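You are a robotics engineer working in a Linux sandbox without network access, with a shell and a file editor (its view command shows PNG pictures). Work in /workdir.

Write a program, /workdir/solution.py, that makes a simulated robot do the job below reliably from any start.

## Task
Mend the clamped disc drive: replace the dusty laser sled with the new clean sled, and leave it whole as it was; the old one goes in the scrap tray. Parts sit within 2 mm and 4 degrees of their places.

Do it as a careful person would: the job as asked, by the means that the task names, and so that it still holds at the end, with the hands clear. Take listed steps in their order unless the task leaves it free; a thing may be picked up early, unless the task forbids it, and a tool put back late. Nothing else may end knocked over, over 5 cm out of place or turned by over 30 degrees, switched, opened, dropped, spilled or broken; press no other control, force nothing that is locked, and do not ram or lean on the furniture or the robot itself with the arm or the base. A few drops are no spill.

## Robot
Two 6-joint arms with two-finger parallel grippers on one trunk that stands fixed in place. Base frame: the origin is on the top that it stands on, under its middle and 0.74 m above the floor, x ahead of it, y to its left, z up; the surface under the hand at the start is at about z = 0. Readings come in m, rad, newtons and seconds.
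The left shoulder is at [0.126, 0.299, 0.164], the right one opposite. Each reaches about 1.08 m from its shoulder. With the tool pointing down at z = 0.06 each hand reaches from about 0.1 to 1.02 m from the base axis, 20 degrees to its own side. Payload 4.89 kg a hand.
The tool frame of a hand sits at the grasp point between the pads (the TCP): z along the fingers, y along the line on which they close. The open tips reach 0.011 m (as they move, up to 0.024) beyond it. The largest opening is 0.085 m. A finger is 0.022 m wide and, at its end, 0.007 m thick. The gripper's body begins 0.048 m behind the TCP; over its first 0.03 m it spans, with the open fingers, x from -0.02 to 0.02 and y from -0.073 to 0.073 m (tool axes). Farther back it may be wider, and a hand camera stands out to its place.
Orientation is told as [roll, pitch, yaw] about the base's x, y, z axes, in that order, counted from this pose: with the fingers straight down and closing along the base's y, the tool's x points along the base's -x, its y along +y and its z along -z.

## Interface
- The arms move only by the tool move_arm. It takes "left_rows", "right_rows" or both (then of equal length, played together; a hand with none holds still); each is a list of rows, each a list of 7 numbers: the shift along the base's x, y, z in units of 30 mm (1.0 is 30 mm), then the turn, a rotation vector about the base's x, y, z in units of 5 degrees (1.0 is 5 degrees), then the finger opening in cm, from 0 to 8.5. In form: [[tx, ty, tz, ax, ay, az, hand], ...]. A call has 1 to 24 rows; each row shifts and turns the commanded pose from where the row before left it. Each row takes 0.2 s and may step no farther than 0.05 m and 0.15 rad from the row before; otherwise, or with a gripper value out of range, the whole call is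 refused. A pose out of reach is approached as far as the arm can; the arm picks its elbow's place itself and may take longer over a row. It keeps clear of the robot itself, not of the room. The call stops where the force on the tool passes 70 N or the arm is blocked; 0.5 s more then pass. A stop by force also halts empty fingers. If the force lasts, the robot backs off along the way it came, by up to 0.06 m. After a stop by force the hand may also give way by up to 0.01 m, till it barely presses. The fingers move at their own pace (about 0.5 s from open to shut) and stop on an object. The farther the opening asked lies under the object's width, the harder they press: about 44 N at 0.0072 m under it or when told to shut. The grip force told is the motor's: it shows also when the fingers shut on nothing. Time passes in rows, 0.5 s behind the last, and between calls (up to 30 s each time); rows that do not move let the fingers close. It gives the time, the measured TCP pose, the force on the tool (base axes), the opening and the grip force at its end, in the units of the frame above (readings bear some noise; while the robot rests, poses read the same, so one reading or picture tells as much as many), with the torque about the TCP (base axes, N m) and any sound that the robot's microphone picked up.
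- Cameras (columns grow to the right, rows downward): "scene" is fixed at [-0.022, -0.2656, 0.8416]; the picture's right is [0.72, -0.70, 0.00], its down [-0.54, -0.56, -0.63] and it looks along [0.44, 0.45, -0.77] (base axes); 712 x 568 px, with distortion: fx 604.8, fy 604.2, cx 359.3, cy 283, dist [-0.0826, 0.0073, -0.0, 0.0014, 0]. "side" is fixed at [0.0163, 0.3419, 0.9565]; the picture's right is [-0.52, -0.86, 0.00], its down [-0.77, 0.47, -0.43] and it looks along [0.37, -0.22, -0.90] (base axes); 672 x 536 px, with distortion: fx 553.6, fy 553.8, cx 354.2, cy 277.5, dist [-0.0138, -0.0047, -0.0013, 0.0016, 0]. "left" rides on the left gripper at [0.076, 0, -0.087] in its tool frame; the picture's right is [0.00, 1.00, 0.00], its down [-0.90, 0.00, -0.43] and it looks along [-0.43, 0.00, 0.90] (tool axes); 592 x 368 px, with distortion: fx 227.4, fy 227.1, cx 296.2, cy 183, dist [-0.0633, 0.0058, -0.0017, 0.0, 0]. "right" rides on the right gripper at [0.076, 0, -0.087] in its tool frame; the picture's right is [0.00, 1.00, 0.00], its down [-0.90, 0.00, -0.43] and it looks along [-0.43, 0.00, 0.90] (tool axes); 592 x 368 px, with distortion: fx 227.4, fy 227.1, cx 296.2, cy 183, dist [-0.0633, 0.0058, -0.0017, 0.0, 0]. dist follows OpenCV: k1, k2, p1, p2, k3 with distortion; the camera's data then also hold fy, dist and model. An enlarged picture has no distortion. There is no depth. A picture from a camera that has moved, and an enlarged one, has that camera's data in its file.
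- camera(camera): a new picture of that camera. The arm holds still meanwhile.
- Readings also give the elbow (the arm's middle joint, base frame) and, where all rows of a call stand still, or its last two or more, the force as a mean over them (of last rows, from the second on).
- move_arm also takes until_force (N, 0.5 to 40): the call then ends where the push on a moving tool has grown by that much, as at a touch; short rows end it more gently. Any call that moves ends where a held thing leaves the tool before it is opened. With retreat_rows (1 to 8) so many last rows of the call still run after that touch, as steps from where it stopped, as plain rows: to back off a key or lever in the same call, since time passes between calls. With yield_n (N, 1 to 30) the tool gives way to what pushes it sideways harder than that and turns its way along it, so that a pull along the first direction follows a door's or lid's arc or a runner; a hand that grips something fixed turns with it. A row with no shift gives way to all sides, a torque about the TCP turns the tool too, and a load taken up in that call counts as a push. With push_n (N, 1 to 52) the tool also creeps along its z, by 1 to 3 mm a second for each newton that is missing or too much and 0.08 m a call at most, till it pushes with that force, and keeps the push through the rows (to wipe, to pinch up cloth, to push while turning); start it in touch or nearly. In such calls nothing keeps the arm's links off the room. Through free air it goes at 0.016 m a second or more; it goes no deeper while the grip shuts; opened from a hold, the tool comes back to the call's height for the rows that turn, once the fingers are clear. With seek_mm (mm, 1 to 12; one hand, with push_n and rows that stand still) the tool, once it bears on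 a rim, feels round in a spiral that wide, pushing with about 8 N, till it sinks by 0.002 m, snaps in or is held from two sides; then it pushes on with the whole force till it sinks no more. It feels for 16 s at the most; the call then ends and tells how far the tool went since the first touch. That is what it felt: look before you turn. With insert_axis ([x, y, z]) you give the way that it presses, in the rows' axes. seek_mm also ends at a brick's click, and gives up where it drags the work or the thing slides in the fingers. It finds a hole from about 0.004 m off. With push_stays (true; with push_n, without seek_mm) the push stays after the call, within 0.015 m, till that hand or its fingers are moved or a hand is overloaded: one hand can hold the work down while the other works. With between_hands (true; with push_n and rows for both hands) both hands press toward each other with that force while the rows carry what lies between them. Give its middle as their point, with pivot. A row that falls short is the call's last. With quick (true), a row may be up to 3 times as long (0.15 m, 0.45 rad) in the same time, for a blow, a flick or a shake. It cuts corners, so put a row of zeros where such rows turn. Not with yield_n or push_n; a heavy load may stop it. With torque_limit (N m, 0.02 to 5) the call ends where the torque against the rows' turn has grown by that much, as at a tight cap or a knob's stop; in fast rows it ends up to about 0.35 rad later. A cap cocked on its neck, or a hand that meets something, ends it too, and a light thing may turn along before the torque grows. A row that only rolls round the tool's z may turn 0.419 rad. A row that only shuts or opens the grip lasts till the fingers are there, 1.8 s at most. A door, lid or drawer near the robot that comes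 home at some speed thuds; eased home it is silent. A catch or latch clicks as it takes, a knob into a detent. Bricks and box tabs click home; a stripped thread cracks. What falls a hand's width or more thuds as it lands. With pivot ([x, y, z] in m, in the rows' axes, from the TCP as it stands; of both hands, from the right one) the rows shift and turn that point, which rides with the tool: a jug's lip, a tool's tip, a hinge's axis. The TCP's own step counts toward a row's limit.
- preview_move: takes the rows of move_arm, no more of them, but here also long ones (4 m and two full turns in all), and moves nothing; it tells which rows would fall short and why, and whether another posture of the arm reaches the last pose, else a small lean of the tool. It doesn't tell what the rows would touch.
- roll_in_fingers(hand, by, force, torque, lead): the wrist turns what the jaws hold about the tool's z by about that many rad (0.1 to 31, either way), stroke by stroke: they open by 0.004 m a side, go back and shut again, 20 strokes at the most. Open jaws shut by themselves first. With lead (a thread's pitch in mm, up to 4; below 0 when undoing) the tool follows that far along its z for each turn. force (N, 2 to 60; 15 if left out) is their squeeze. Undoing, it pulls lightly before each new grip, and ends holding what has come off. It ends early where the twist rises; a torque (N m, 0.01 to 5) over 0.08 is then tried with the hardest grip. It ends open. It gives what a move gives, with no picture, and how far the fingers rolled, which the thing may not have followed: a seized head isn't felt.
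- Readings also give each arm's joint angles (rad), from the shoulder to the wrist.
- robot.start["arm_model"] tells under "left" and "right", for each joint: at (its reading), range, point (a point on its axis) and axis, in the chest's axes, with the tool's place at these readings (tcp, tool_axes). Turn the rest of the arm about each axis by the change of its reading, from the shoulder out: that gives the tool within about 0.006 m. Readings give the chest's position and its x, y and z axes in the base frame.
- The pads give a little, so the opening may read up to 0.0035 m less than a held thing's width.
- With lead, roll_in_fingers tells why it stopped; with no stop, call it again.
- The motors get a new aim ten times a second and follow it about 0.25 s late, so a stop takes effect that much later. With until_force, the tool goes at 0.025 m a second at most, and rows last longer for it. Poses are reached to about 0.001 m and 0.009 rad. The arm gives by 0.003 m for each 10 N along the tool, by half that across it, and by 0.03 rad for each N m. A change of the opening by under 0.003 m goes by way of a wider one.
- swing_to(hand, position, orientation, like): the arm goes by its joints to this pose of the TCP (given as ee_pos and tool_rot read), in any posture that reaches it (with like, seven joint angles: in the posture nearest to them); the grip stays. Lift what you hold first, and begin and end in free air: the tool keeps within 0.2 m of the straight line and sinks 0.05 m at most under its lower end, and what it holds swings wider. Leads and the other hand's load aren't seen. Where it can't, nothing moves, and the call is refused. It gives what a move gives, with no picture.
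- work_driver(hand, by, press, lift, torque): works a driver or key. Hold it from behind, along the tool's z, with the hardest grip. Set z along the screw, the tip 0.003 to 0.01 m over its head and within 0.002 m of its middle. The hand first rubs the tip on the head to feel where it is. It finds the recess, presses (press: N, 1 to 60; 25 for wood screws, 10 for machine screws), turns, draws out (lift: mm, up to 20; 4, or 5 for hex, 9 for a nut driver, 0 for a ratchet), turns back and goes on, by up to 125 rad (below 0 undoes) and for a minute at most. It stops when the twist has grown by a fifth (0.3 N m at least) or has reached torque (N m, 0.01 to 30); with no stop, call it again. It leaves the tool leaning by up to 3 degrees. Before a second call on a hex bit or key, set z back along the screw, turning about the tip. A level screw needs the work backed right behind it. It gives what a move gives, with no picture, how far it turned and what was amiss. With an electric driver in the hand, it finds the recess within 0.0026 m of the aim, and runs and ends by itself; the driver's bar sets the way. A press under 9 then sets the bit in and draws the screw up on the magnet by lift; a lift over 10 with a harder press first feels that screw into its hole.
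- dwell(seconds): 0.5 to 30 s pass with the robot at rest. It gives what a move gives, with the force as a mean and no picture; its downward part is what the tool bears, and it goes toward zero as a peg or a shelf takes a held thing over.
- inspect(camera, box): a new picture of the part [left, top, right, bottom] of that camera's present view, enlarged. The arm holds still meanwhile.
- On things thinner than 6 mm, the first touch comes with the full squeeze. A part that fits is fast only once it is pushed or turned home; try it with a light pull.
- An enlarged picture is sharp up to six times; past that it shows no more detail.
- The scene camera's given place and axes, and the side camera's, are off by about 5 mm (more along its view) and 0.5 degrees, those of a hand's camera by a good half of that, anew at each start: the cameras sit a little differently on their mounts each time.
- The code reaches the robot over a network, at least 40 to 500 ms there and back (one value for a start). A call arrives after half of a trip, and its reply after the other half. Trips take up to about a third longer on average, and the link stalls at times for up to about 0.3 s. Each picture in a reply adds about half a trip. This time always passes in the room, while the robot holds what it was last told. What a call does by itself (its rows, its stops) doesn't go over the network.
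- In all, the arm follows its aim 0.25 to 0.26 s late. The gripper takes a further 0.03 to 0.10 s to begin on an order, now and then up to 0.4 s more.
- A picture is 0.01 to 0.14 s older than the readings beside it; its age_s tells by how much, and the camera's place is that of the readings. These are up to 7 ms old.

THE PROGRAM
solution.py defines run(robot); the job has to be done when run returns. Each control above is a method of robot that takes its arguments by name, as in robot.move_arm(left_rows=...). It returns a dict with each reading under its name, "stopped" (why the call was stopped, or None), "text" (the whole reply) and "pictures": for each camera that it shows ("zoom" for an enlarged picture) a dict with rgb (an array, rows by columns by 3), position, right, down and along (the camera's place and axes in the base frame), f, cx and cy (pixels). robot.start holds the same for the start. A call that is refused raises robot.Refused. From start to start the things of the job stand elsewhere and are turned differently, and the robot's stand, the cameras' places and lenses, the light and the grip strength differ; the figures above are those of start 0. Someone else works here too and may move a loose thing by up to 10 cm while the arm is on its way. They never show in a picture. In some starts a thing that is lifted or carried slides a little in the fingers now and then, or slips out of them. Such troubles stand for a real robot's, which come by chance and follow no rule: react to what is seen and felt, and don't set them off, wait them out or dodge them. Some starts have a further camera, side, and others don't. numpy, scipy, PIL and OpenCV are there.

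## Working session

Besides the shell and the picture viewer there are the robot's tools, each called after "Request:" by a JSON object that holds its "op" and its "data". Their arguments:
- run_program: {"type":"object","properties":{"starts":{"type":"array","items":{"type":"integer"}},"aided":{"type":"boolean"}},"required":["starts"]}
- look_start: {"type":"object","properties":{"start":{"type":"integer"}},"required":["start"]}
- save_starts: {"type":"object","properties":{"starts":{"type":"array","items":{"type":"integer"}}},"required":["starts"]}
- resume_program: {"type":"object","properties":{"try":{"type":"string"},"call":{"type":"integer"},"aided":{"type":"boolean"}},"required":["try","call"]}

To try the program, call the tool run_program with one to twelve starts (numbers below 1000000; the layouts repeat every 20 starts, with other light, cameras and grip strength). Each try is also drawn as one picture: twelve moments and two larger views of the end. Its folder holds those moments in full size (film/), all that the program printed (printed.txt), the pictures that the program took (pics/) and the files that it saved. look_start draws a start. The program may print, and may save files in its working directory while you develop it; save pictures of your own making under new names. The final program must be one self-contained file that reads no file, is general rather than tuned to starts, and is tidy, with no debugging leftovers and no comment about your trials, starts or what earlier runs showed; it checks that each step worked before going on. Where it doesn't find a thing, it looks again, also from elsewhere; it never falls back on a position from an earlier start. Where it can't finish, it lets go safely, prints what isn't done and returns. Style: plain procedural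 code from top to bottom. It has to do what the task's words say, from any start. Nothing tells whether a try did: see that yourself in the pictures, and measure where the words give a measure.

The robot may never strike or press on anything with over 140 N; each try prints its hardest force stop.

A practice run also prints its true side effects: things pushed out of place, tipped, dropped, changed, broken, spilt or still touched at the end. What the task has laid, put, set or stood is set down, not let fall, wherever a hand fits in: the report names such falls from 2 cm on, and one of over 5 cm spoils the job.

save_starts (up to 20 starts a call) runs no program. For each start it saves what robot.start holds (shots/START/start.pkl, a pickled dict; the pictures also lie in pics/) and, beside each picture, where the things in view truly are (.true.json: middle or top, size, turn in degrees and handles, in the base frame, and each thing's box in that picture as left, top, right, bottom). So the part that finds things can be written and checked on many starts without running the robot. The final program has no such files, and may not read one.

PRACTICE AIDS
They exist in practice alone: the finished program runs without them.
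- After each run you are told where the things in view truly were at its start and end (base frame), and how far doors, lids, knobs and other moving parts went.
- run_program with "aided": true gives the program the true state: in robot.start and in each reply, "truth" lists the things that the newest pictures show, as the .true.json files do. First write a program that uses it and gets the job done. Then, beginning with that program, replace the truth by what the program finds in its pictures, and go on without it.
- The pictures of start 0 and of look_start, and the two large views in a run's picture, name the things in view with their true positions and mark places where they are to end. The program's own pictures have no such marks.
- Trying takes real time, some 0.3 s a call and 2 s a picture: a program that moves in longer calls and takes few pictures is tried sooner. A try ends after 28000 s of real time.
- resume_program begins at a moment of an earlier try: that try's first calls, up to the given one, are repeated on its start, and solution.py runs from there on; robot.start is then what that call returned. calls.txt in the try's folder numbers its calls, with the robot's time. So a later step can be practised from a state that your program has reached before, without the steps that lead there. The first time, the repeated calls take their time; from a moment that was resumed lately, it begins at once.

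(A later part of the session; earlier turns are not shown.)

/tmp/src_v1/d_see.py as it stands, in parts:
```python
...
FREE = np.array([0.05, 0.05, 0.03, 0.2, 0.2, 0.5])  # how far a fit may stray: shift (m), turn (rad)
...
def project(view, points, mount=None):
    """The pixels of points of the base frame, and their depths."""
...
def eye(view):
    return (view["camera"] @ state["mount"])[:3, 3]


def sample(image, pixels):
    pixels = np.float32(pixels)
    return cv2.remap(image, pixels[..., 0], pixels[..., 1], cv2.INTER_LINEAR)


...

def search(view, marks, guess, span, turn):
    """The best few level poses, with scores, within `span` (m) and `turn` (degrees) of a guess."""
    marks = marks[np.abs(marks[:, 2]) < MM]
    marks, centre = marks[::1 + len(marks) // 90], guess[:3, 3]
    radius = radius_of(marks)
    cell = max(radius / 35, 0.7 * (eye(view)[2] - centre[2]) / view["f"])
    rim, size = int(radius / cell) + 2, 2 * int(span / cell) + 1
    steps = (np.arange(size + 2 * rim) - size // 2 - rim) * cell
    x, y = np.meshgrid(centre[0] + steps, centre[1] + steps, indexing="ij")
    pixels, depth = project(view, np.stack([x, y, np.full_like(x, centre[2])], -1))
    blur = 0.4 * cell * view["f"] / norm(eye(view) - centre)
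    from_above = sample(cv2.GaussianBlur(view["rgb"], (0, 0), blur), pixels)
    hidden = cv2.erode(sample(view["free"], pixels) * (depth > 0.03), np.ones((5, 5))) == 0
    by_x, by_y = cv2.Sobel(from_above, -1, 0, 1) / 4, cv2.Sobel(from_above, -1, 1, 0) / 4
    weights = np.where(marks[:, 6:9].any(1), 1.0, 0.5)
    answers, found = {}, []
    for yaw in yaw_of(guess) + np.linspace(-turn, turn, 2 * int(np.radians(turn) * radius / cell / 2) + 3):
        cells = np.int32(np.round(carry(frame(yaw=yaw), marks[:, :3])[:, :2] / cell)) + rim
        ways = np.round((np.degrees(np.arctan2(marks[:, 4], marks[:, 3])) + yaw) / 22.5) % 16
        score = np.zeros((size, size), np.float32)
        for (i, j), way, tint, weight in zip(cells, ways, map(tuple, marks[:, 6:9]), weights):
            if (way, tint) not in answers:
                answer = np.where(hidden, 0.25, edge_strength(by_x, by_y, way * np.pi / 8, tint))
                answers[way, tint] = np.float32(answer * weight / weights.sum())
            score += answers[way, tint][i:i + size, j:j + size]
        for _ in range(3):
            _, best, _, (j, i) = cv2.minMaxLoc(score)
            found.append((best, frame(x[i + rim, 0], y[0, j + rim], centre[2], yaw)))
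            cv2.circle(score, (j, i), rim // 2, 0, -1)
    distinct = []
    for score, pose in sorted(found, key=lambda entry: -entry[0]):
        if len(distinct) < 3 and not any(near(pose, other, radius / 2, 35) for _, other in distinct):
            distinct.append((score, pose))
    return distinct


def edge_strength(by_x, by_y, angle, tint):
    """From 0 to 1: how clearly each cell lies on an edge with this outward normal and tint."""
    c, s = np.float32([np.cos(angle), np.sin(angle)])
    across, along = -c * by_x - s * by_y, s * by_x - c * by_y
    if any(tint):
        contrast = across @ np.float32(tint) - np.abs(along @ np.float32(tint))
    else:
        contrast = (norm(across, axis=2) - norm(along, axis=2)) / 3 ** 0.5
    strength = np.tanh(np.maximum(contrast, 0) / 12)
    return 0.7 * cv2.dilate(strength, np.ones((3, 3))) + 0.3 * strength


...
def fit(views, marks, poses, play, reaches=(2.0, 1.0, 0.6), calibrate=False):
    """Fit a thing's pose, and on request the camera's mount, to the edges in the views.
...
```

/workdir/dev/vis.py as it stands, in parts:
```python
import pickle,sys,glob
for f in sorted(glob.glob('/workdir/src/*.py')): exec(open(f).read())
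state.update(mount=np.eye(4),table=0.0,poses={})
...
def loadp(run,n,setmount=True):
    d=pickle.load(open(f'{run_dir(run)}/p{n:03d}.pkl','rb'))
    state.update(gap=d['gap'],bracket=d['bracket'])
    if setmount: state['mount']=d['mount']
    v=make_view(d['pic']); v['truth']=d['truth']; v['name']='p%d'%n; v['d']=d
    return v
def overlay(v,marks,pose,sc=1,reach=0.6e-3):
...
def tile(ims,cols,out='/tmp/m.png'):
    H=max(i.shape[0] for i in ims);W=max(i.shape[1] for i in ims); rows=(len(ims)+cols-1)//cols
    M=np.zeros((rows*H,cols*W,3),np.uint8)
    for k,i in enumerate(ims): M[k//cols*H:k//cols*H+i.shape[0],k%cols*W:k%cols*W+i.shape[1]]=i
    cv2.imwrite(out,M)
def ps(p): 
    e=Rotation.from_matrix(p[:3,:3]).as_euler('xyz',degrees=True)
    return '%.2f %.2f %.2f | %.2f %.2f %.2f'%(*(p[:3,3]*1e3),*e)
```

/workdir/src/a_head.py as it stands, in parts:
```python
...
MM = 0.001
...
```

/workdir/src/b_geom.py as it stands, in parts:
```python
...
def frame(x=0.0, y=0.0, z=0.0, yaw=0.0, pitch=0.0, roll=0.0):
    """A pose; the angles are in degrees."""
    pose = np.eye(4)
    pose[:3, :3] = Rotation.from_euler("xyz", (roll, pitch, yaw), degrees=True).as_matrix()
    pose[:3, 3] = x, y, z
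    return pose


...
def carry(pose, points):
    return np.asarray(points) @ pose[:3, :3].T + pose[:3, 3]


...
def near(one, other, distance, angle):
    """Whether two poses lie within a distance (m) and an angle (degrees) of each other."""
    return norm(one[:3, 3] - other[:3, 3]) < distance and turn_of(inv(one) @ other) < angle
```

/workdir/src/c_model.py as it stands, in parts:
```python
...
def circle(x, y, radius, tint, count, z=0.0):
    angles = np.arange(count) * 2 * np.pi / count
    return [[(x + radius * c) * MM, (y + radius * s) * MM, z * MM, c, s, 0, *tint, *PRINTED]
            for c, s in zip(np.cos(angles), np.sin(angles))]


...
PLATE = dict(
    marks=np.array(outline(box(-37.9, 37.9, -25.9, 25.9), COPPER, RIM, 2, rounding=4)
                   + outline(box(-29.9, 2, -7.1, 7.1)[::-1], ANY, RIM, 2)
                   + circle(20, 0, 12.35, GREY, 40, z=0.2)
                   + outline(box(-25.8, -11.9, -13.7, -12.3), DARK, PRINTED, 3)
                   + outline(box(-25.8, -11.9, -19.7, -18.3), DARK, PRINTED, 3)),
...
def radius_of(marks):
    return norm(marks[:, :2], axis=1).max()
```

View /tmp/m1.png

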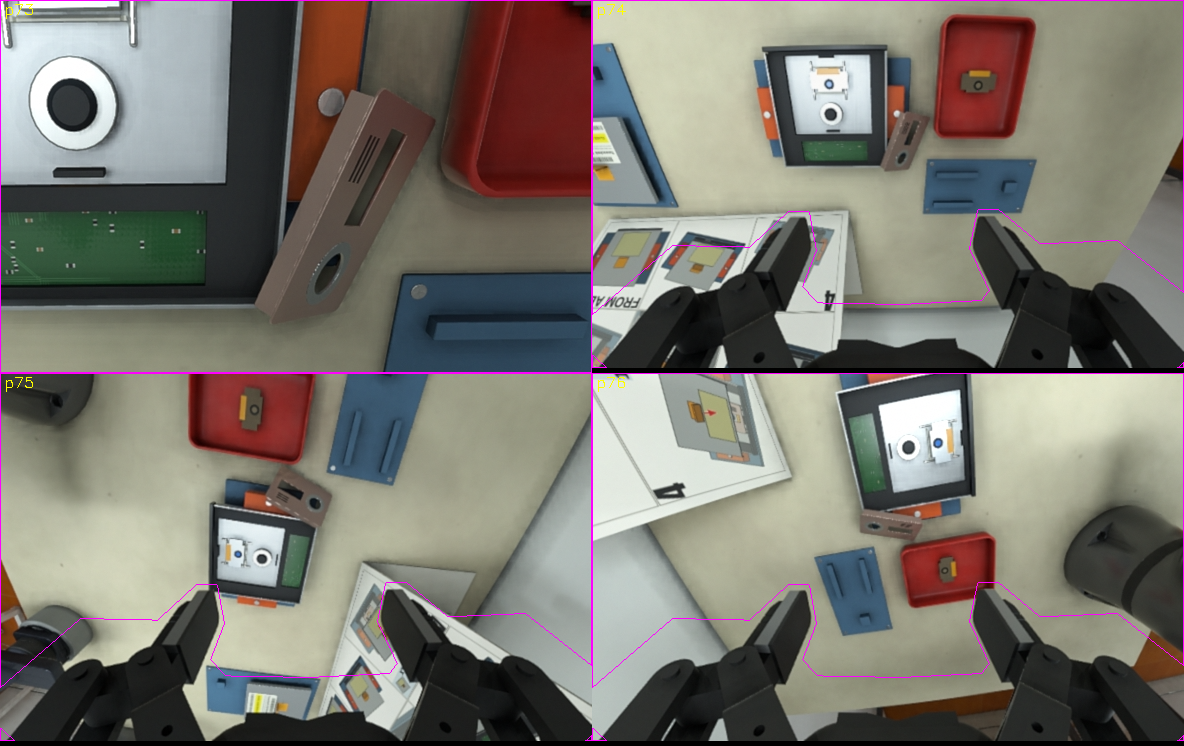

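View /tmp/m.png

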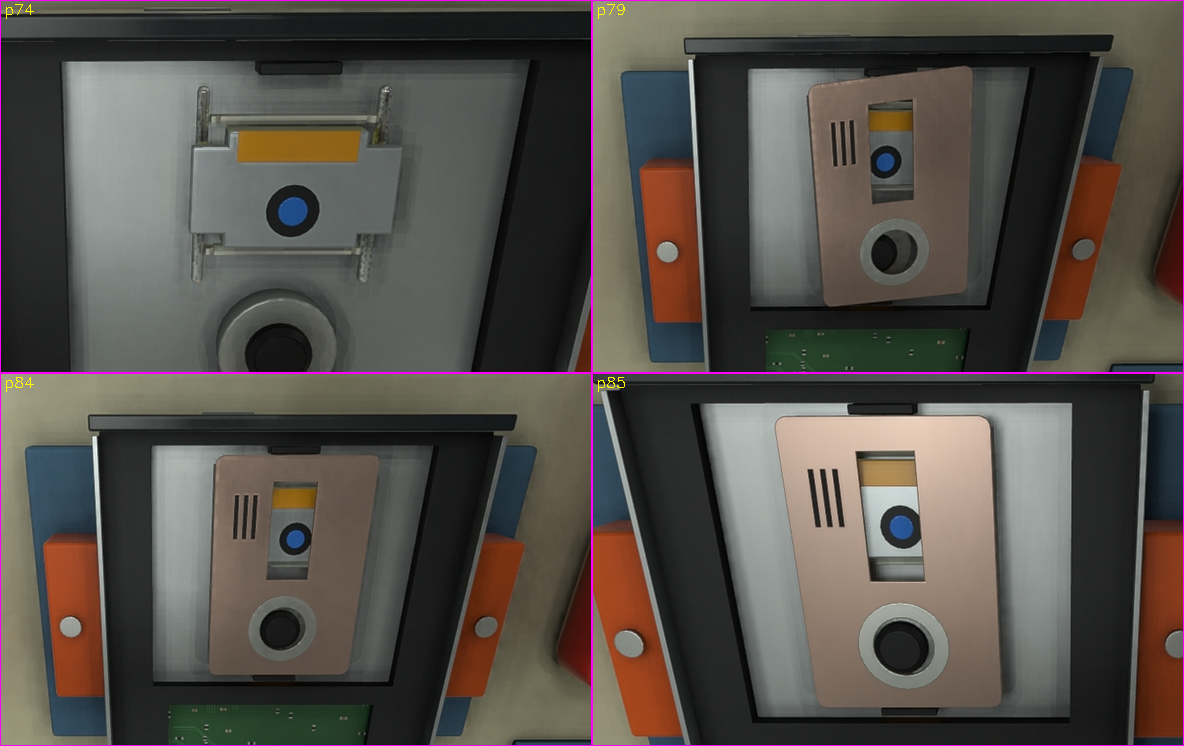

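```bash
cd /workdir; python3 - <<'EOF'
def sub(f,a,b):
    f='/workdir/'+f
    s=open(f).read(); assert s.count(a)==1,(f,a,s.count(a)); open(f,'w').write(s.replace(a,b))
s=open('src/d_see.py').read()
a=s.index('def search('); b=s.index('def edge_strength')
s=s[:a]+'''def search(view, marks, guess, span, turn):
    """The best few poses, with scores, in the plane of a guess and within `span` (m) and `turn` (degrees) of it."""
    face = 0.0 if guess[2, 2] > 0 else marks[:, 2].min()
    marks = marks[np.abs(marks[:, 2] - face) < MM]
    marks = marks[::1 + len(marks) // 90]
    radius, distance = radius_of(marks), norm(eye(view) - guess[:3, 3])
    cell = max(radius / 35, 0.67 * distance / view["f"])
    rim, size = int(radius / cell) + 2, 2 * int(span / cell) + 1
    steps = (np.arange(size + 2 * rim) - size // 2 - rim) * cell
    x, y = np.meshgrid(steps, steps, indexing="ij")
    pixels, depth = project(view, carry(guess, np.stack([x, y, np.full_like(x, face)], -1)))
    head_on = sample(cv2.GaussianBlur(view["rgb"], (0, 0), 0.4 * cell * view["f"] / distance), pixels)
    hidden = cv2.erode(sample(view["free"], pixels) * (depth > 0.03), np.ones((5, 5))) == 0
    by_x, by_y = cv2.Sobel(head_on, -1, 0, 1) / 4, cv2.Sobel(head_on, -1, 1, 0) / 4
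    weights = np.where(marks[:, 6:9].any(1), 1.0, 0.5)
    answers, found = {}, []
    for yaw in np.linspace(-turn, turn, 2 * int(np.radians(turn) * radius / cell / 2) + 3):
        cells = np.int32(np.round(carry(frame(yaw=yaw), marks[:, :3])[:, :2] / cell)) + rim
        ways = np.round((np.degrees(np.arctan2(marks[:, 4], marks[:, 3])) + yaw) / 22.5) % 16
        score = np.zeros((size, size), np.float32)
        for (i, j), way, tint, weight in zip(cells, ways, map(tuple, marks[:, 6:9]), weights):
            if (way, tint) not in answers:
                answer = np.where(hidden, 0.25, edge_strength(by_x, by_y, way * np.pi / 8, tint))
                answers[way, tint] = np.float32(answer * weight / weights.sum())
            score += answers[way, tint][i:i + size, j:j + size]
        for _ in range(3):
            _, best, _, (j, i) = cv2.minMaxLoc(score)
            found.append((best, steps[i + rim], steps[j + rim], yaw))
            cv2.circle(score, (j, i), rim // 2, 0, -1)
    distinct = []
    for score, x, y, yaw in sorted(found, reverse=True)[:60]:
        pose = guess @ frame(x, y, 0, yaw)
        if len(distinct) < 3 and not any(near(pose, other, radius / 2, 35) for _, other in distinct):
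            distinct.append((score, pose))
    return distinct


'''+s[b:]
open('src/d_see.py','w').write(s)
EOF
cat > dev/t10.py <<'EOF'
exec(open('/workdir/dev/vis.py').read())
import time
run='/workdir/runs/016_start11'
ATT=[frame()]+[frame(yaw=a)@frame(pitch=t) for t,n in ((22,6),(42,12),(58,12)) for a in np.arange(n)*360/n]
ims=[]
for n,c in ((73,(.388,.2905)),(73,(.39,.31)),(74,(.388,.2905)),(75,(.388,.2905))):
    v=loadp(run,n); t=time.time()
    found=[e for h in (0.014,0.03) for A in ATT for e in search(v,PLATE['marks'],frame(*c,h)@A,0.03,180)]
    found.sort(key=lambda e:-e[0]); print(n,time.time()-t)
    fits=[]
    for s,p in found[:8]:
        q,ql=fit([v],PLATE['marks'],[p],FREE,(3.3,2,1,.6)); fits.append((ql,q))
        print('  %.2f'%s,ps(p),'->',ps(q),'%.2f'%ql)
    ims.append(overlay(v,PLATE['marks'],max(fits,key=lambda e:e[0])[1]))
tile(ims,2)
EOF
python3 dev/t10.py
```

```text
73 3.6662368774414062
  0.41 360.78 311.29 41.00 | -2.64 -21.85 -172.95 -> 358.22 305.26 59.40 | 10.54 -26.56 -171.58 0.31
  0.39 367.12 313.03 33.67 | -19.66 10.07 176.07 -> 365.17 313.44 36.24 | -4.15 12.40 172.92 0.28
  0.38 364.19 311.29 39.62 | 2.64 21.85 7.05 -> 363.32 313.49 33.13 | 12.62 11.43 6.30 0.23
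  0.38 359.87 306.86 44.73 | -41.99 1.09 -178.78 -> 361.03 306.12 46.39 | -42.42 6.89 178.27 0.34
  0.38 367.12 313.03 33.67 | 19.66 -10.07 -3.93 -> 364.85 310.04 44.12 | -0.85 -3.97 -2.33 0.26
  0.37 362.32 311.40 32.82 | -41.71 -5.46 173.90 -> 360.36 307.99 40.18 | -48.77 -16.82 173.86 0.19
  0.36 360.78 314.96 25.00 | -1.32 -21.96 -176.47 -> 363.68 320.66 12.38 | -6.92 -24.58 -177.70 0.14
  0.36 362.32 306.86 44.73 | 41.90 -3.28 3.65 -> 361.92 304.27 41.22 | 53.77 -10.64 -2.56 0.27
73 4.251569509506226
  0.41 362.78 311.22 41.00 | -2.64 -21.85 -172.95 -> 361.84 309.40 48.20 | 3.80 -23.71 -174.02 0.19
  0.41 354.94 312.02 37.79 | -19.66 -10.07 -176.07 -> 355.59 304.93 60.50 | 11.10 -21.11 -173.64 0.26
  0.39 366.47 315.73 27.25 | -20.18 8.95 172.95 -> 365.35 313.13 35.68 | -7.08 11.90 173.23 0.24
  0.38 357.48 317.41 23.16 | -19.08 -11.15 -179.21 -> 356.13 306.20 52.92 | 9.36 -26.17 -177.09 0.20
  0.38 363.92 311.22 40.54 | 2.64 21.85 7.05 -> 364.49 317.98 24.65 | 14.07 0.15 -0.02 0.22
  0.37 362.45 308.79 41.46 | -35.49 -24.12 -179.81 -> 359.32 299.38 63.37 | -57.24 -30.88 179.21 0.30
  0.37 360.65 310.00 14.00 | -57.48 -9.70 173.87 -> 362.22 315.47 -10.10 | -54.49 -6.36 -178.78 0.35
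  0.37 360.88 311.52 36.41 | 20.18 8.95 7.05 -> 359.69 307.07 50.17 | -0.56 19.36 11.42 0.33
74 3.9721622467041016
  0.38 362.32 298.28 1.55 | -57.91 4.16 2.61 -> 341.13 292.25 120.98 | -71.90 18.48 1.57 0.23
  0.38 389.09 309.51 36.87 | 20.63 -7.81 -10.15 -> 383.96 306.54 55.54 | 32.65 13.89 -8.08 0.23
  0.37 361.09 305.04 27.09 | -41.90 3.28 -176.35 -> 362.98 306.25 19.37 | -39.47 1.37 179.71 0.36
  0.37 360.78 313.74 41.00 | 1.32 -21.96 176.47 -> 358.53 312.87 51.78 | -2.21 -13.86 176.46 0.22
  0.37 387.66 312.90 39.82 | 32.85 -27.80 -24.16 -> 383.67 313.66 56.88 | 26.01 -35.18 -26.77 0.49
  0.37 387.97 310.12 36.87 | 17.74 13.22 -5.56 -> 376.66 306.09 86.69 | 39.17 22.29 -0.06 0.32
  0.37 360.78 312.51 25.00 | 1.32 -21.96 176.47 -> 352.59 308.09 82.44 | 26.77 -22.53 171.09 0.19
  0.36 362.32 312.51 30.00 | 0.00 0.00 176.73 -> 356.94 310.69 57.11 | 2.37 -15.34 173.78 0.18
75 3.8547475337982178
  0.43 390.16 308.77 24.04 | -16.98 -14.20 -8.78 -> 391.01 309.38 37.47 | -19.19 15.09 -14.91 0.39
  0.42 390.72 309.88 22.67 | -21.34 5.46 -16.30 -> 391.19 309.99 22.51 | -36.72 -2.38 -16.85 0.59
  0.42 391.67 309.59 12.81 | -39.32 -16.14 -18.75 -> 392.09 311.84 22.03 | -46.08 -1.00 -19.93 0.88
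  0.40 391.67 307.62 14.00 | 0.00 0.00 -19.64 -> 391.37 309.68 22.36 | 6.69 2.11 -20.08 0.47
  0.40 391.79 309.30 13.63 | -41.71 5.46 -23.90 -> 392.09 311.84 22.04 | -46.08 -0.97 -19.94 0.88
  0.40 391.28 310.86 21.79 | 21.60 -4.27 -19.36 -> 391.83 310.64 22.17 | 26.35 0.38 -19.64 0.44
  0.40 391.22 309.38 35.96 | 16.16 15.13 -12.02 -> 392.35 305.70 19.98 | -40.49 12.54 -6.25 0.42
  0.39 391.37 304.23 9.88 | -18.44 -12.21 -2.37 -> 392.38 301.85 4.61 | 8.79 -10.86 -1.41 0.42
```

```bash
cd /workdir && ls && wc -l src/*.py dev/*.py && cat src/a_head.py src/b_geom.py src/c_model.py src/d_see.py
```

```text
dev
pics
runs
shots
solution.py
src
start0
   27 src/a_head.py
   47 src/b_geom.py
  106 src/c_model.py
  210 src/d_see.py
   93 src/e_arm.py
   87 src/f_find.py
  188 src/g_hold.py
  115 src/h_job.py
   50 dev/ba.py
   27 dev/ba2.py
   55 dev/cal.py
   66 dev/debug.py
   21 dev/e1.py
   10 dev/e2.py
   21 dev/e3.py
   18 dev/e4.py
   29 dev/e5.py
   28 dev/e6.py
   43 dev/e7.py
   23 dev/e8.py
   22 dev/e9.py
   67 dev/lib.py
   14 dev/mont.py
   16 dev/ov.py
   17 dev/ov2.py
    5 dev/show.py
   16 dev/t1.py
   15 dev/t10.py
   36 dev/t2.py
   14 dev/t3.py
   38 dev/t4.py
   20 dev/t5.py
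   18 dev/t6.py
    9 dev/t7.py
   19 dev/t8.py
   13 dev/t9.py
    6 dev/v1.py
   10 dev/v2.py
   27 dev/vis.py
 1646 total
"""Mend the clamped disc drive: lid off, deck plate out, swap the laser sled, plate in, lid on.

The left hand does the work. Its camera finds each thing by fitting the thing's edges to
enlarged pictures. The shut lid tells where the drive is, and so where each part has its seat.
"""
from itertools import product

import cv2
import numpy as np
from numpy.linalg import inv, norm
from scipy.optimize import least_squares
from scipy.spatial.transform import Rotation

MM = 0.001
state = {}  # the robot, its last readings and what is known about the things


class Mishap(Exception):
    """A step went wrong, and can be tried again."""


class Unfinished(Exception):
    """The job can't be done."""


class Hidden(Unfinished):
    """A thing can't be seen, or the lid is in the way of it."""


# ---------------------------------------------------------------- poses (4 x 4 matrices)
# The hand's pose has its origin at the TCP and its z pointing away from the fingertips.

def frame(x=0.0, y=0.0, z=0.0, yaw=0.0, pitch=0.0, roll=0.0):
    """A pose; the angles are in degrees."""
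    pose = np.eye(4)
    pose[:3, :3] = Rotation.from_euler("xyz", (roll, pitch, yaw), degrees=True).as_matrix()
    pose[:3, 3] = x, y, z
    return pose


def nudge(step):
    """The pose made of a shift and a rotation vector."""
    pose = frame(*step[:3])
    pose[:3, :3] = Rotation.from_rotvec(step[3:]).as_matrix()
    return pose


def raised(pose, height):
    return frame(z=height) @ pose


def levelled(pose):
    return frame(*pose[:3, 3], yaw_of(pose))


def carry(pose, points):
    return np.asarray(points) @ pose[:3, :3].T + pose[:3, 3]


def yaw_of(pose):
    return np.degrees(np.arctan2(pose[1, 0], pose[0, 0]))


def tilt_of(pose):
    return np.degrees(np.arccos(np.clip(pose[2, 2], -1, 1)))


def turn_of(pose):
    return np.degrees(np.arccos(np.clip((np.trace(pose) - 2) / 2, -1, 1)))


def near(one, other, distance, angle):
    """Whether two poses lie within a distance (m) and an angle (degrees) of each other."""
    return norm(one[:3, 3] - other[:3, 3]) < distance and turn_of(inv(one) @ other) < angle


# ---------------------------------------------------------------- the things
# Sizes are in mm, in the thing's own frame: the origin lies in the middle of its top face,
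# and x points to the back of the drive.
# A mark is a point on an edge: place (3), outward normal (3), tint (3) and kind (2).
# The tint is the colour by which the inside exceeds the outside; ANY takes any contrast.
# The kind tells whether the edge only shows where its wall faces away, and how vague it is.
# A solid is a box that the fingers must keep off: x from and to, y from and to, and its top.

ANY, DARK, RED, BLUE = (0, 0, 0), (-0.58, -0.58, -0.58), (0.8, -0.4, -0.4), (-0.8, -0.2, 0.6)
AMBER, YELLOW, COPPER, GREY = (0.7, 0.0, -0.7), (0.4, 0.4, -0.8), (0.8, -0.5, -0.3), (-0.8, 0.5, 0.3)
PRINTED, RIM, ROUGH = (0, 0.06 * MM), (1, 0.22 * MM), (0, 0.4 * MM)


def box(x0, x1, y0, y1):
    return [(x0, y0), (x1, y0), (x1, y1), (x0, y1)]


def outline(corners, tint, kind, spacing, z=0.0, rounding=0.0):
    """Marks along a closed line of straight edges that has the inside on its left."""
    marks = []
    for start, end in zip(np.float64(corners), np.roll(corners, -1, 0)):
        length = norm(end - start)
        way, margin = (end - start) / length, rounding + min(1.0 + spacing / 2, length / 4)
        for step in np.linspace(margin, length - margin, max(2, round((length - 2 * rounding) / spacing))):
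            marks.append([*(start + step * way) * MM, z * MM, way[1], -way[0], 0, *tint, *kind])
    return marks


def circle(x, y, radius, tint, count, z=0.0):
    angles = np.arange(count) * 2 * np.pi / count
    return [[(x + radius * c) * MM, (y + radius * s) * MM, z * MM, c, s, 0, *tint, *PRINTED]
            for c, s in zip(np.cos(angles), np.sin(angles))]


def tip_depth(gap):
    """How far the fingertips reach beyond the TCP at an opening."""
    return np.interp(gap / MM, [0, 10, 20, 30, 40, 50, 60, 70, 85],
                     [24.0, 24.2, 24.1, 23.5, 22.4, 20.9, 18.9, 16.0, 10.8]) * MM


def grips(yaws, width, bite, slacks, shifts=(0,), leans=(0, -6, 6, -13, 13), x=0.0):
    """Ways to hold a thing, with the fingertips `bite` below its top and opened by a slack before."""
    ways = []
    for yaw, slack, shift, lean in product(yaws, slacks, shifts, leans):
        tips = frame(x * MM, 0, (11 * np.sin(np.radians(abs(lean))) - bite) * MM, yaw) @ frame(shift * MM, pitch=lean)
        ways.append(dict(pose=tips @ frame(z=tip_depth(width * MM)), width=width * MM, opening=(width + slack) * MM,
                         cost=0.03 * abs(shift) + 0.04 * (slacks[0] - slack) + 0.05 * abs(lean)))
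    return ways


LID = dict(
    marks=np.array(outline(box(-64.9, 64.9, -65.6, 65.6), ANY, RIM, 4)
                   + outline(box(-59.55, -1.5, -39, 39), ANY, PRINTED, 4, z=0.45)
                   + outline(box(-44.35, -31.75, -35.8, 35.8), YELLOW, PRINTED, 2, z=0.45)),
    heights=(35, 17, 5), thickness=5, solids=[(-65, 65, -66, 66, 0), (2, 5, -14, 14, 19)],
    grips=grips((-90, 90), width=3, bite=-3.3, slacks=(19,), x=3.5))
PLATE = dict(
    marks=np.array(outline(box(-37.9, 37.9, -25.9, 25.9), COPPER, RIM, 2, rounding=4)
                   + outline(box(-29.9, 2, -7.1, 7.1)[::-1], ANY, RIM, 2)
                   + circle(20, 0, 12.35, GREY, 40, z=0.2)
                   + outline(box(-25.8, -11.9, -13.7, -12.3), DARK, PRINTED, 3)
                   + outline(box(-25.8, -11.9, -19.7, -18.3), DARK, PRINTED, 3)),
    heights=(34, 14), thickness=7, solids=[(-38, 38, -26, 26, 0)],
    grips=grips((0, 180), width=52, bite=5.3, slacks=(12, 7), shifts=(0, -8, 8, -16, 16)))
SLED = dict(
    marks=np.array(outline([(12, -13.8), (12, 13.8), (9, 13.8), (9, 20.9), (-9, 20.9), (-9, 13.8), (-12, 13.8),
                            (-12, -13.8), (-9, -13.8), (-9, -20.9), (9, -20.9), (9, -13.8)], ANY, RIM, 1.2)
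                   + outline(box(-12, -5.9, -12, 12), AMBER, PRINTED, 1.2, z=0.35)
                   + circle(4.1, 0, 5.45, DARK, 28, z=0.35) + circle(4.1, 0, 2.95, ANY, 16, z=0.55)),
    heights=(20,), thickness=5, solids=[(-12, 12, -21, 21, 0)],
    grips=(grips((0, 180), width=42, bite=4, slacks=(12, 7), shifts=(0, -3, 3, -6, 6))
           + grips((-90, 90), width=24, bite=3.8, slacks=(11, 6), shifts=(0, -3, 3, -6, 6))))
TRAY = dict(
    marks=np.array(outline(box(-64.8, 64.8, -49.6, 49.6), RED, ROUGH, 5, z=-0.8, rounding=14)), heights=(25,),
    solids=[(-65, 65, -50, 50, -21), (-65, -60, -50, 50, 0), (60, 65, -50, 50, 0),
            (-65, 65, -50, -45, 0), (-65, 65, 45, 50, 0)])
BLOCK_MAT = dict(
    marks=np.array(outline(box(-116, 116, -79.5, 79.5), BLUE, ROUGH, 10, z=-0.8)
                   + outline(box(-11.3, 84.6, -48, 48), ANY, ROUGH, 6, z=13.7)
                   + outline(box(-91.7, -75.9, 31.2, 48.9), ANY, ROUGH, 3, z=8.7)),
    heights=(3,), solids=[(-116, 116, -80, 80, 0), (-11.3, 84.6, -48, 48, 14), (-92, -75.5, 31, 49, 10)])
BAR_MAT = dict(
    marks=np.array(outline(box(-45.2, 45.2, -78.8, 78.8), BLUE, ROUGH, 8, z=-0.8)
                   + outline(box(-27.2, -19.8, -66, -6.5), ANY, ROUGH, 5, z=7)
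                   + outline(box(20.8, 28.2, -66, -6.5), ANY, ROUGH, 5, z=7)),
    heights=(3,), solids=[(-45, 45, -79, 79, 0), (-28, -19, -66, -6, 8), (20, 29, -66, -6, 8), (-15, 4, 36, 55, 10)])
DRIVE = dict(  # in the frame of the shut lid: floor, walls, clamps, base, the sled's stops and the spindle
    solids=[(-65, 65, -66, 66, -10), (-69, -61, -66, 66, 1), (22, 65, -66, 66, 0), (-65, 65, -66, -45, 0),
            (-65, 65, 45, 66, 0), (-30, 30, -85, -66, -8), (-30, 30, 66, 85, -8),
            (-60, 60, -92, 92, -29), (-52, -21, -15, 15, -6), (-13, 12, -13, 13, -5)])
THINGS = {"lid": LID, "deck plate": PLATE, "dusty sled": SLED, "clean sled": SLED, "scrap tray": TRAY,
          "block mat": BLOCK_MAT, "bar mat": BAR_MAT, "drive": DRIVE}

# Where a part's top face comes to lie: in the drive, laid aside on a mat, and in the tray.
SEATS = {"lid": frame(), "deck plate": frame(-20.5 * MM, 0, -3.1 * MM),
         "dusty sled": frame(-36.5 * MM, 0, -5.2 * MM), "clean sled": frame(-36.5 * MM, 0, -5.2 * MM)}
STAND = "block mat", frame(-83.8 * MM, 40 * MM, 15.3 * MM)
RESTS = {"lid": ("block mat", frame(36.7 * MM, 0, 14.9 * MM)), "dusty sled": STAND, "clean sled": STAND,
         "deck plate": ("bar mat", frame(0.5 * MM, -36.2 * MM, 15.8 * MM))}
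IN_TRAY = frame(z=-15.2 * MM)


def radius_of(marks):
    return norm(marks[:, :2], axis=1).max()


# ---------------------------------------------------------------- pictures and edge fitting

FREE = np.array([0.05, 0.05, 0.03, 0.2, 0.2, 0.5])  # how far a fit may stray: shift (m), turn (rad)
LEVEL = FREE * (1, 1, 1, 0, 0, 1)
FLAT = FREE * (1, 1, 0, 0, 0, 1)
MOUNT_PLAY = np.array([0.004, 0.004, 0.004, 0.008, 0.008, 0.008])


def lens_of(picture):
    """A picture's camera: its stated pose and its lens."""
    camera = frame(*picture["position"])
    axes = np.stack([picture["right"], picture["down"], picture["along"]], 1)
    camera[:3, :3] = Rotation.from_matrix(axes).as_matrix()
    return dict(camera=camera, f=picture["f"], fy=picture.get("fy", picture["f"]), cx=picture["cx"],
                cy=picture["cy"], dist=picture.get("dist", np.zeros(5)), size=np.array(picture["rgb"].shape[1::-1]))


def project(view, points, mount=None):
    """The pixels of points of the base frame, and their depths."""
    camera = view["camera"] @ (state["mount"] if mount is None else mount)
    local = (points - camera[:3, 3]) @ camera[:3, :3]
    depth = np.maximum(local[..., 2], MM)
    x, y = np.clip(local[..., 0] / depth, -2, 2), np.clip(local[..., 1] / depth, -2, 2)
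    k1, k2, p1, p2, k3 = view["dist"]
    r2 = x * x + y * y
    bend = 1 + r2 * (k1 + r2 * (k2 + r2 * k3))
    u = x * bend + 2 * p1 * x * y + p2 * (r2 + 2 * x * x)
    v = y * bend + p1 * (r2 + 2 * y * y) + 2 * p2 * x * y
    return np.stack([view["f"] * u + view["cx"], view["fy"] * v + view["cy"]], -1), depth


def eye(view):
    return (view["camera"] @ state["mount"])[:3, 3]


def sample(image, pixels):
    pixels = np.float32(pixels)
    return cv2.remap(image, pixels[..., 0], pixels[..., 1], cv2.INTER_LINEAR)


def make_view(picture):
    """A picture of the hand's camera, with a mask of the pixels that the gripper leaves free."""
    view = dict(lens_of(picture), rgb=np.float32(picture["rgb"]), free=np.ones(picture["rgb"].shape[:2], np.uint8))
    view["hand"] = view["camera"] @ inv(state["bracket"])
    half, tip = state["gap"] / 2, -tip_depth(state["gap"])
    pad = (-0.012, 0.012), [(half - 0.001, tip - 0.001), (half + 0.009, tip - 0.001),
                            (half - 0.001, tip + 0.045), (half + 0.017, tip + 0.035)]
    links = (-0.02, 0.02), [(half + 0.001, tip + 0.034), (half + 0.036, tip + 0.034), (0.078, 0.055), (0.004, 0.06)]
    palm = (-0.024, 0.02), [(0, 0.047), (0.05, 0.047), (0, 0.07), (0.05, 0.07)]
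    for ends, profile in (pad, links, palm):
        for side in (1, -1):
            corners = carry(view["hand"], [(x, side * y, z) for x in ends for y, z in profile])
            cv2.fillConvexPoly(view["free"], cv2.convexHull(np.int32(np.round(project(view, corners)[0]))), 0)
    return view


def photograph(marks, pose, margin):
    """An enlarged view of where a thing is expected."""
    present = dict(state["lens"], camera=state["hand"] @ state["bracket"])
    pixels, depth = project(present, carry(pose, marks[:, :3]))
    border = margin * present["f"] / depth.mean()
    low = np.clip(pixels.min(0) - border, 0, present["size"] - 60)
    high = np.clip(pixels.max(0) + border, low + 60, present["size"])
    reply = state["robot"].inspect(camera="left", box=[int(edge) for edge in (*low, *high)])
    return make_view(reply["pictures"]["zoom"])


def search(view, marks, guess, span, turn):
    """The best few poses, with scores, in the plane of a guess and within `span` (m) and `turn` (degrees) of it."""
    face = 0.0 if guess[2, 2] > 0 else marks[:, 2].min()
    marks = marks[np.abs(marks[:, 2] - face) < MM]
    marks = marks[::1 + len(marks) // 90]
    radius, distance = radius_of(marks), norm(eye(view) - guess[:3, 3])
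    cell = max(radius / 35, 0.67 * distance / view["f"])
    rim, size = int(radius / cell) + 2, 2 * int(span / cell) + 1
    steps = (np.arange(size + 2 * rim) - size // 2 - rim) * cell
    x, y = np.meshgrid(steps, steps, indexing="ij")
    pixels, depth = project(view, carry(guess, np.stack([x, y, np.full_like(x, face)], -1)))
    head_on = sample(cv2.GaussianBlur(view["rgb"], (0, 0), 0.4 * cell * view["f"] / distance), pixels)
    hidden = cv2.erode(sample(view["free"], pixels) * (depth > 0.03), np.ones((5, 5))) == 0
    by_x, by_y = cv2.Sobel(head_on, -1, 0, 1) / 4, cv2.Sobel(head_on, -1, 1, 0) / 4
    weights = np.where(marks[:, 6:9].any(1), 1.0, 0.5)
    answers, found = {}, []
    for yaw in np.linspace(-turn, turn, 2 * int(np.radians(turn) * radius / cell / 2) + 3):
        cells = np.int32(np.round(carry(frame(yaw=yaw), marks[:, :3])[:, :2] / cell)) + rim
        ways = np.round((np.degrees(np.arctan2(marks[:, 4], marks[:, 3])) + yaw) / 22.5) % 16
        score = np.zeros((size, size), np.float32)
        for (i, j), way, tint, weight in zip(cells, ways, map(tuple, marks[:, 6:9]), weights):
            if (way, tint) not in answers:
                answer = np.where(hidden, 0.25, edge_strength(by_x, by_y, way * np.pi / 8, tint))
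                answers[way, tint] = np.float32(answer * weight / weights.sum())
            score += answers[way, tint][i:i + size, j:j + size]
        for _ in range(3):
            _, best, _, (j, i) = cv2.minMaxLoc(score)
            found.append((best, steps[i + rim], steps[j + rim], yaw))
            cv2.circle(score, (j, i), rim // 2, 0, -1)
    distinct = []
    for score, x, y, yaw in sorted(found, reverse=True)[:60]:
        pose = guess @ frame(x, y, 0, yaw)
        if len(distinct) < 3 and not any(near(pose, other, radius / 2, 35) for _, other in distinct):
            distinct.append((score, pose))
    return distinct


def edge_strength(by_x, by_y, angle, tint):
    """From 0 to 1: how clearly each cell lies on an edge with this outward normal and tint."""
    c, s = np.float32([np.cos(angle), np.sin(angle)])
    across, along = -c * by_x - s * by_y, s * by_x - c * by_y
    if any(tint):
        contrast = across @ np.float32(tint) - np.abs(along @ np.float32(tint))
    else:
        contrast = (norm(across, axis=2) - norm(along, axis=2)) / 3 ** 0.5
    strength = np.tanh(np.maximum(contrast, 0) / 12)
    return 0.7 * cv2.dilate(strength, np.ones((3, 3))) + 0.3 * strength


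def match_edges(view, marks, pose, reach):
    """The marks in sight, each with the pixel, within `reach` (m), where its edge shows."""
    places, normals = carry(pose, marks[:, :3]), marks[:, 3:6] @ pose[:3, :3].T
    pixels, depth = project(view, places)
    along = project(view, places + MM * np.cross(pose[:3, 2], normals))[0] - pixels
    along /= norm(along, axis=1, keepdims=True) + 1e-9
    across = along[:, ::-1] * (1, -1)
    scale = np.sum((project(view, places + MM * normals)[0] - pixels) * across, 1) / MM
    across, scale = across * np.sign(scale)[:, None], np.abs(scale)
    toward = eye(view) - places
    facing = np.sum(toward * normals, 1) / norm(toward, axis=1)
    shown = (facing * marks[:, 9] < 0.02) & (toward @ pose[:3, 2] > 0.02) & (depth > 0.03)
    for side in (-3, 3):
        shown &= sample(view["free"], (pixels + side * across)[None])[0] > 0
    if shown.sum() < 12:
        return None
    marks, pixels, along, across, scale = (a[shown] for a in (marks, pixels, along, across, scale))

    count = int(2 * max(1.5, max(reach, 3 * marks[:, 10].max()) * np.median(scale))) + 1
    offsets = np.arange(-count - 5, count + 6) / 2
    width = np.clip(0.5 * MM * np.median(scale), 0.7, 3.0)
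    grid = pixels[:, None] + offsets[None, :, None] * across[:, None]
    colours = np.mean([sample(view["rgb"], grid + k * width * along[:, None]) for k in (-1, -0.5, 0, 0.5, 1)], 0)
    weights = np.array([1, 3, 6, 8, 6, 0, -6, -8, -6, -3, -1]) / 24
    step = sum(weight * colours[:, k:k + 2 * count + 1] for k, weight in enumerate(weights))
    tinted = np.einsum("nkc,nc->nk", step, marks[:, 6:9])
    contrast = np.where(marks[:, 6:9].any(1)[:, None], tinted, norm(step, axis=2) / 3 ** 0.5)

    inner, offsets, rows = contrast[:, 1:-1], offsets[6:-6], np.arange(len(marks))
    peaks = (inner >= contrast[:, :-2]) & (inner > contrast[:, 2:])
    best = np.argmax(inner * peaks * (1 - 0.5 * (2 * offsets / count) ** 2), 1)
    before, top, after = (contrast[rows, best + k] for k in range(3))
    found = peaks[rows, best] & (top > 4)
    offset = found * (offsets[best] + 0.25 * (before - after) / np.minimum(before - 2 * top + after, -1e-6))
    return dict(marks=marks, edges=pixels + offset[:, None] * across, across=across, found=found,
                noise=np.hypot(0.15 + 2 / np.maximum(top, 1), marks[:, 10] * scale),
                hit=found & (np.abs(offset) < 0.4 + 2.5 * marks[:, 10] * scale))


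def fit(views, marks, poses, play, reaches=(2.0, 1.0, 0.6), calibrate=False):
    """Fit a thing's pose, and on request the camera's mount, to the edges in the views.

    It starts from one pose for each view, and returns the pose and the share of the marks
    in sight that lie on an edge.
    """
    pose = first = poses[0]
    play = np.r_[play, MOUNT_PLAY] if calibrate else play
    strayed = np.zeros(len(play))
    for reach in reaches:
        matches = [(view, match_edges(view, marks, start, reach * MM)) for view, start in zip(views, poses)]
        matches = [(view, seen) for view, seen in matches if seen and seen["found"].sum() >= 8]
        if not matches:
            return pose, 0.0

        def misses(values):
            step = values * play
            trial, mount = first @ nudge(step[:6]), nudge(step[6:]) if calibrate else None
            parts = [values]
            for view, seen in matches:
                pixels = project(view, carry(trial, seen["marks"][:, :3]), mount)[0]
                parts.append((np.sum((pixels - seen["edges"]) * seen["across"], 1) / seen["noise"])[seen["found"]])
            return np.concatenate(parts)

        loss = "soft_l1" if reach == reaches[0] else "cauchy"
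        strayed = least_squares(misses, strayed, loss=loss, f_scale=reach / 0.6, max_nfev=30).x
        pose = first @ nudge((strayed * play)[:6])
        poses = [pose] * len(views)
        if calibrate:
            state["mount"] = nudge((strayed * play)[6:])
    matches = [match_edges(view, marks, pose, 0.6 * MM) for view in views]
    hits = [seen["hit"] for seen in matches if seen]
    return pose, np.concatenate(hits).mean() if hits else 0.0


def has_clean_lens(view, pose):
    """Whether a sled's lens is blue, judged against the black ring round it."""
    lens, ring = (np.median(sample(view["rgb"], project(view, carry(pose, np.array(
        circle(4, 0, radius, ANY, 24))[:, :3]))[0][None])[0], 0) + 10 for radius in (1.9, 4.2))
    return lens[2] / lens[0] > ring[2] / ring[0]


def spot(view, name, guess, span, turn):
    """A thing's pose as one view shows it near a guess, or None."""
    marks = THINGS[name]["marks"]
    found = search(view, marks, guess, span, turn)
    size = radius_of(marks) / MM
    fits = [fit([view], marks, [pose], FREE, (1 + size / 20, 2.0, 1.0, 0.6))
            for score, pose in found if score > max(0.5, found[0][0] - 0.15)]
    for pose, quality in sorted(fits, key=lambda entry: -entry[1]):
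        if quality > 0.6 and ("sled" not in name or has_clean_lens(view, pose) == (name == "clean sled")):
            return pose
    return None
```

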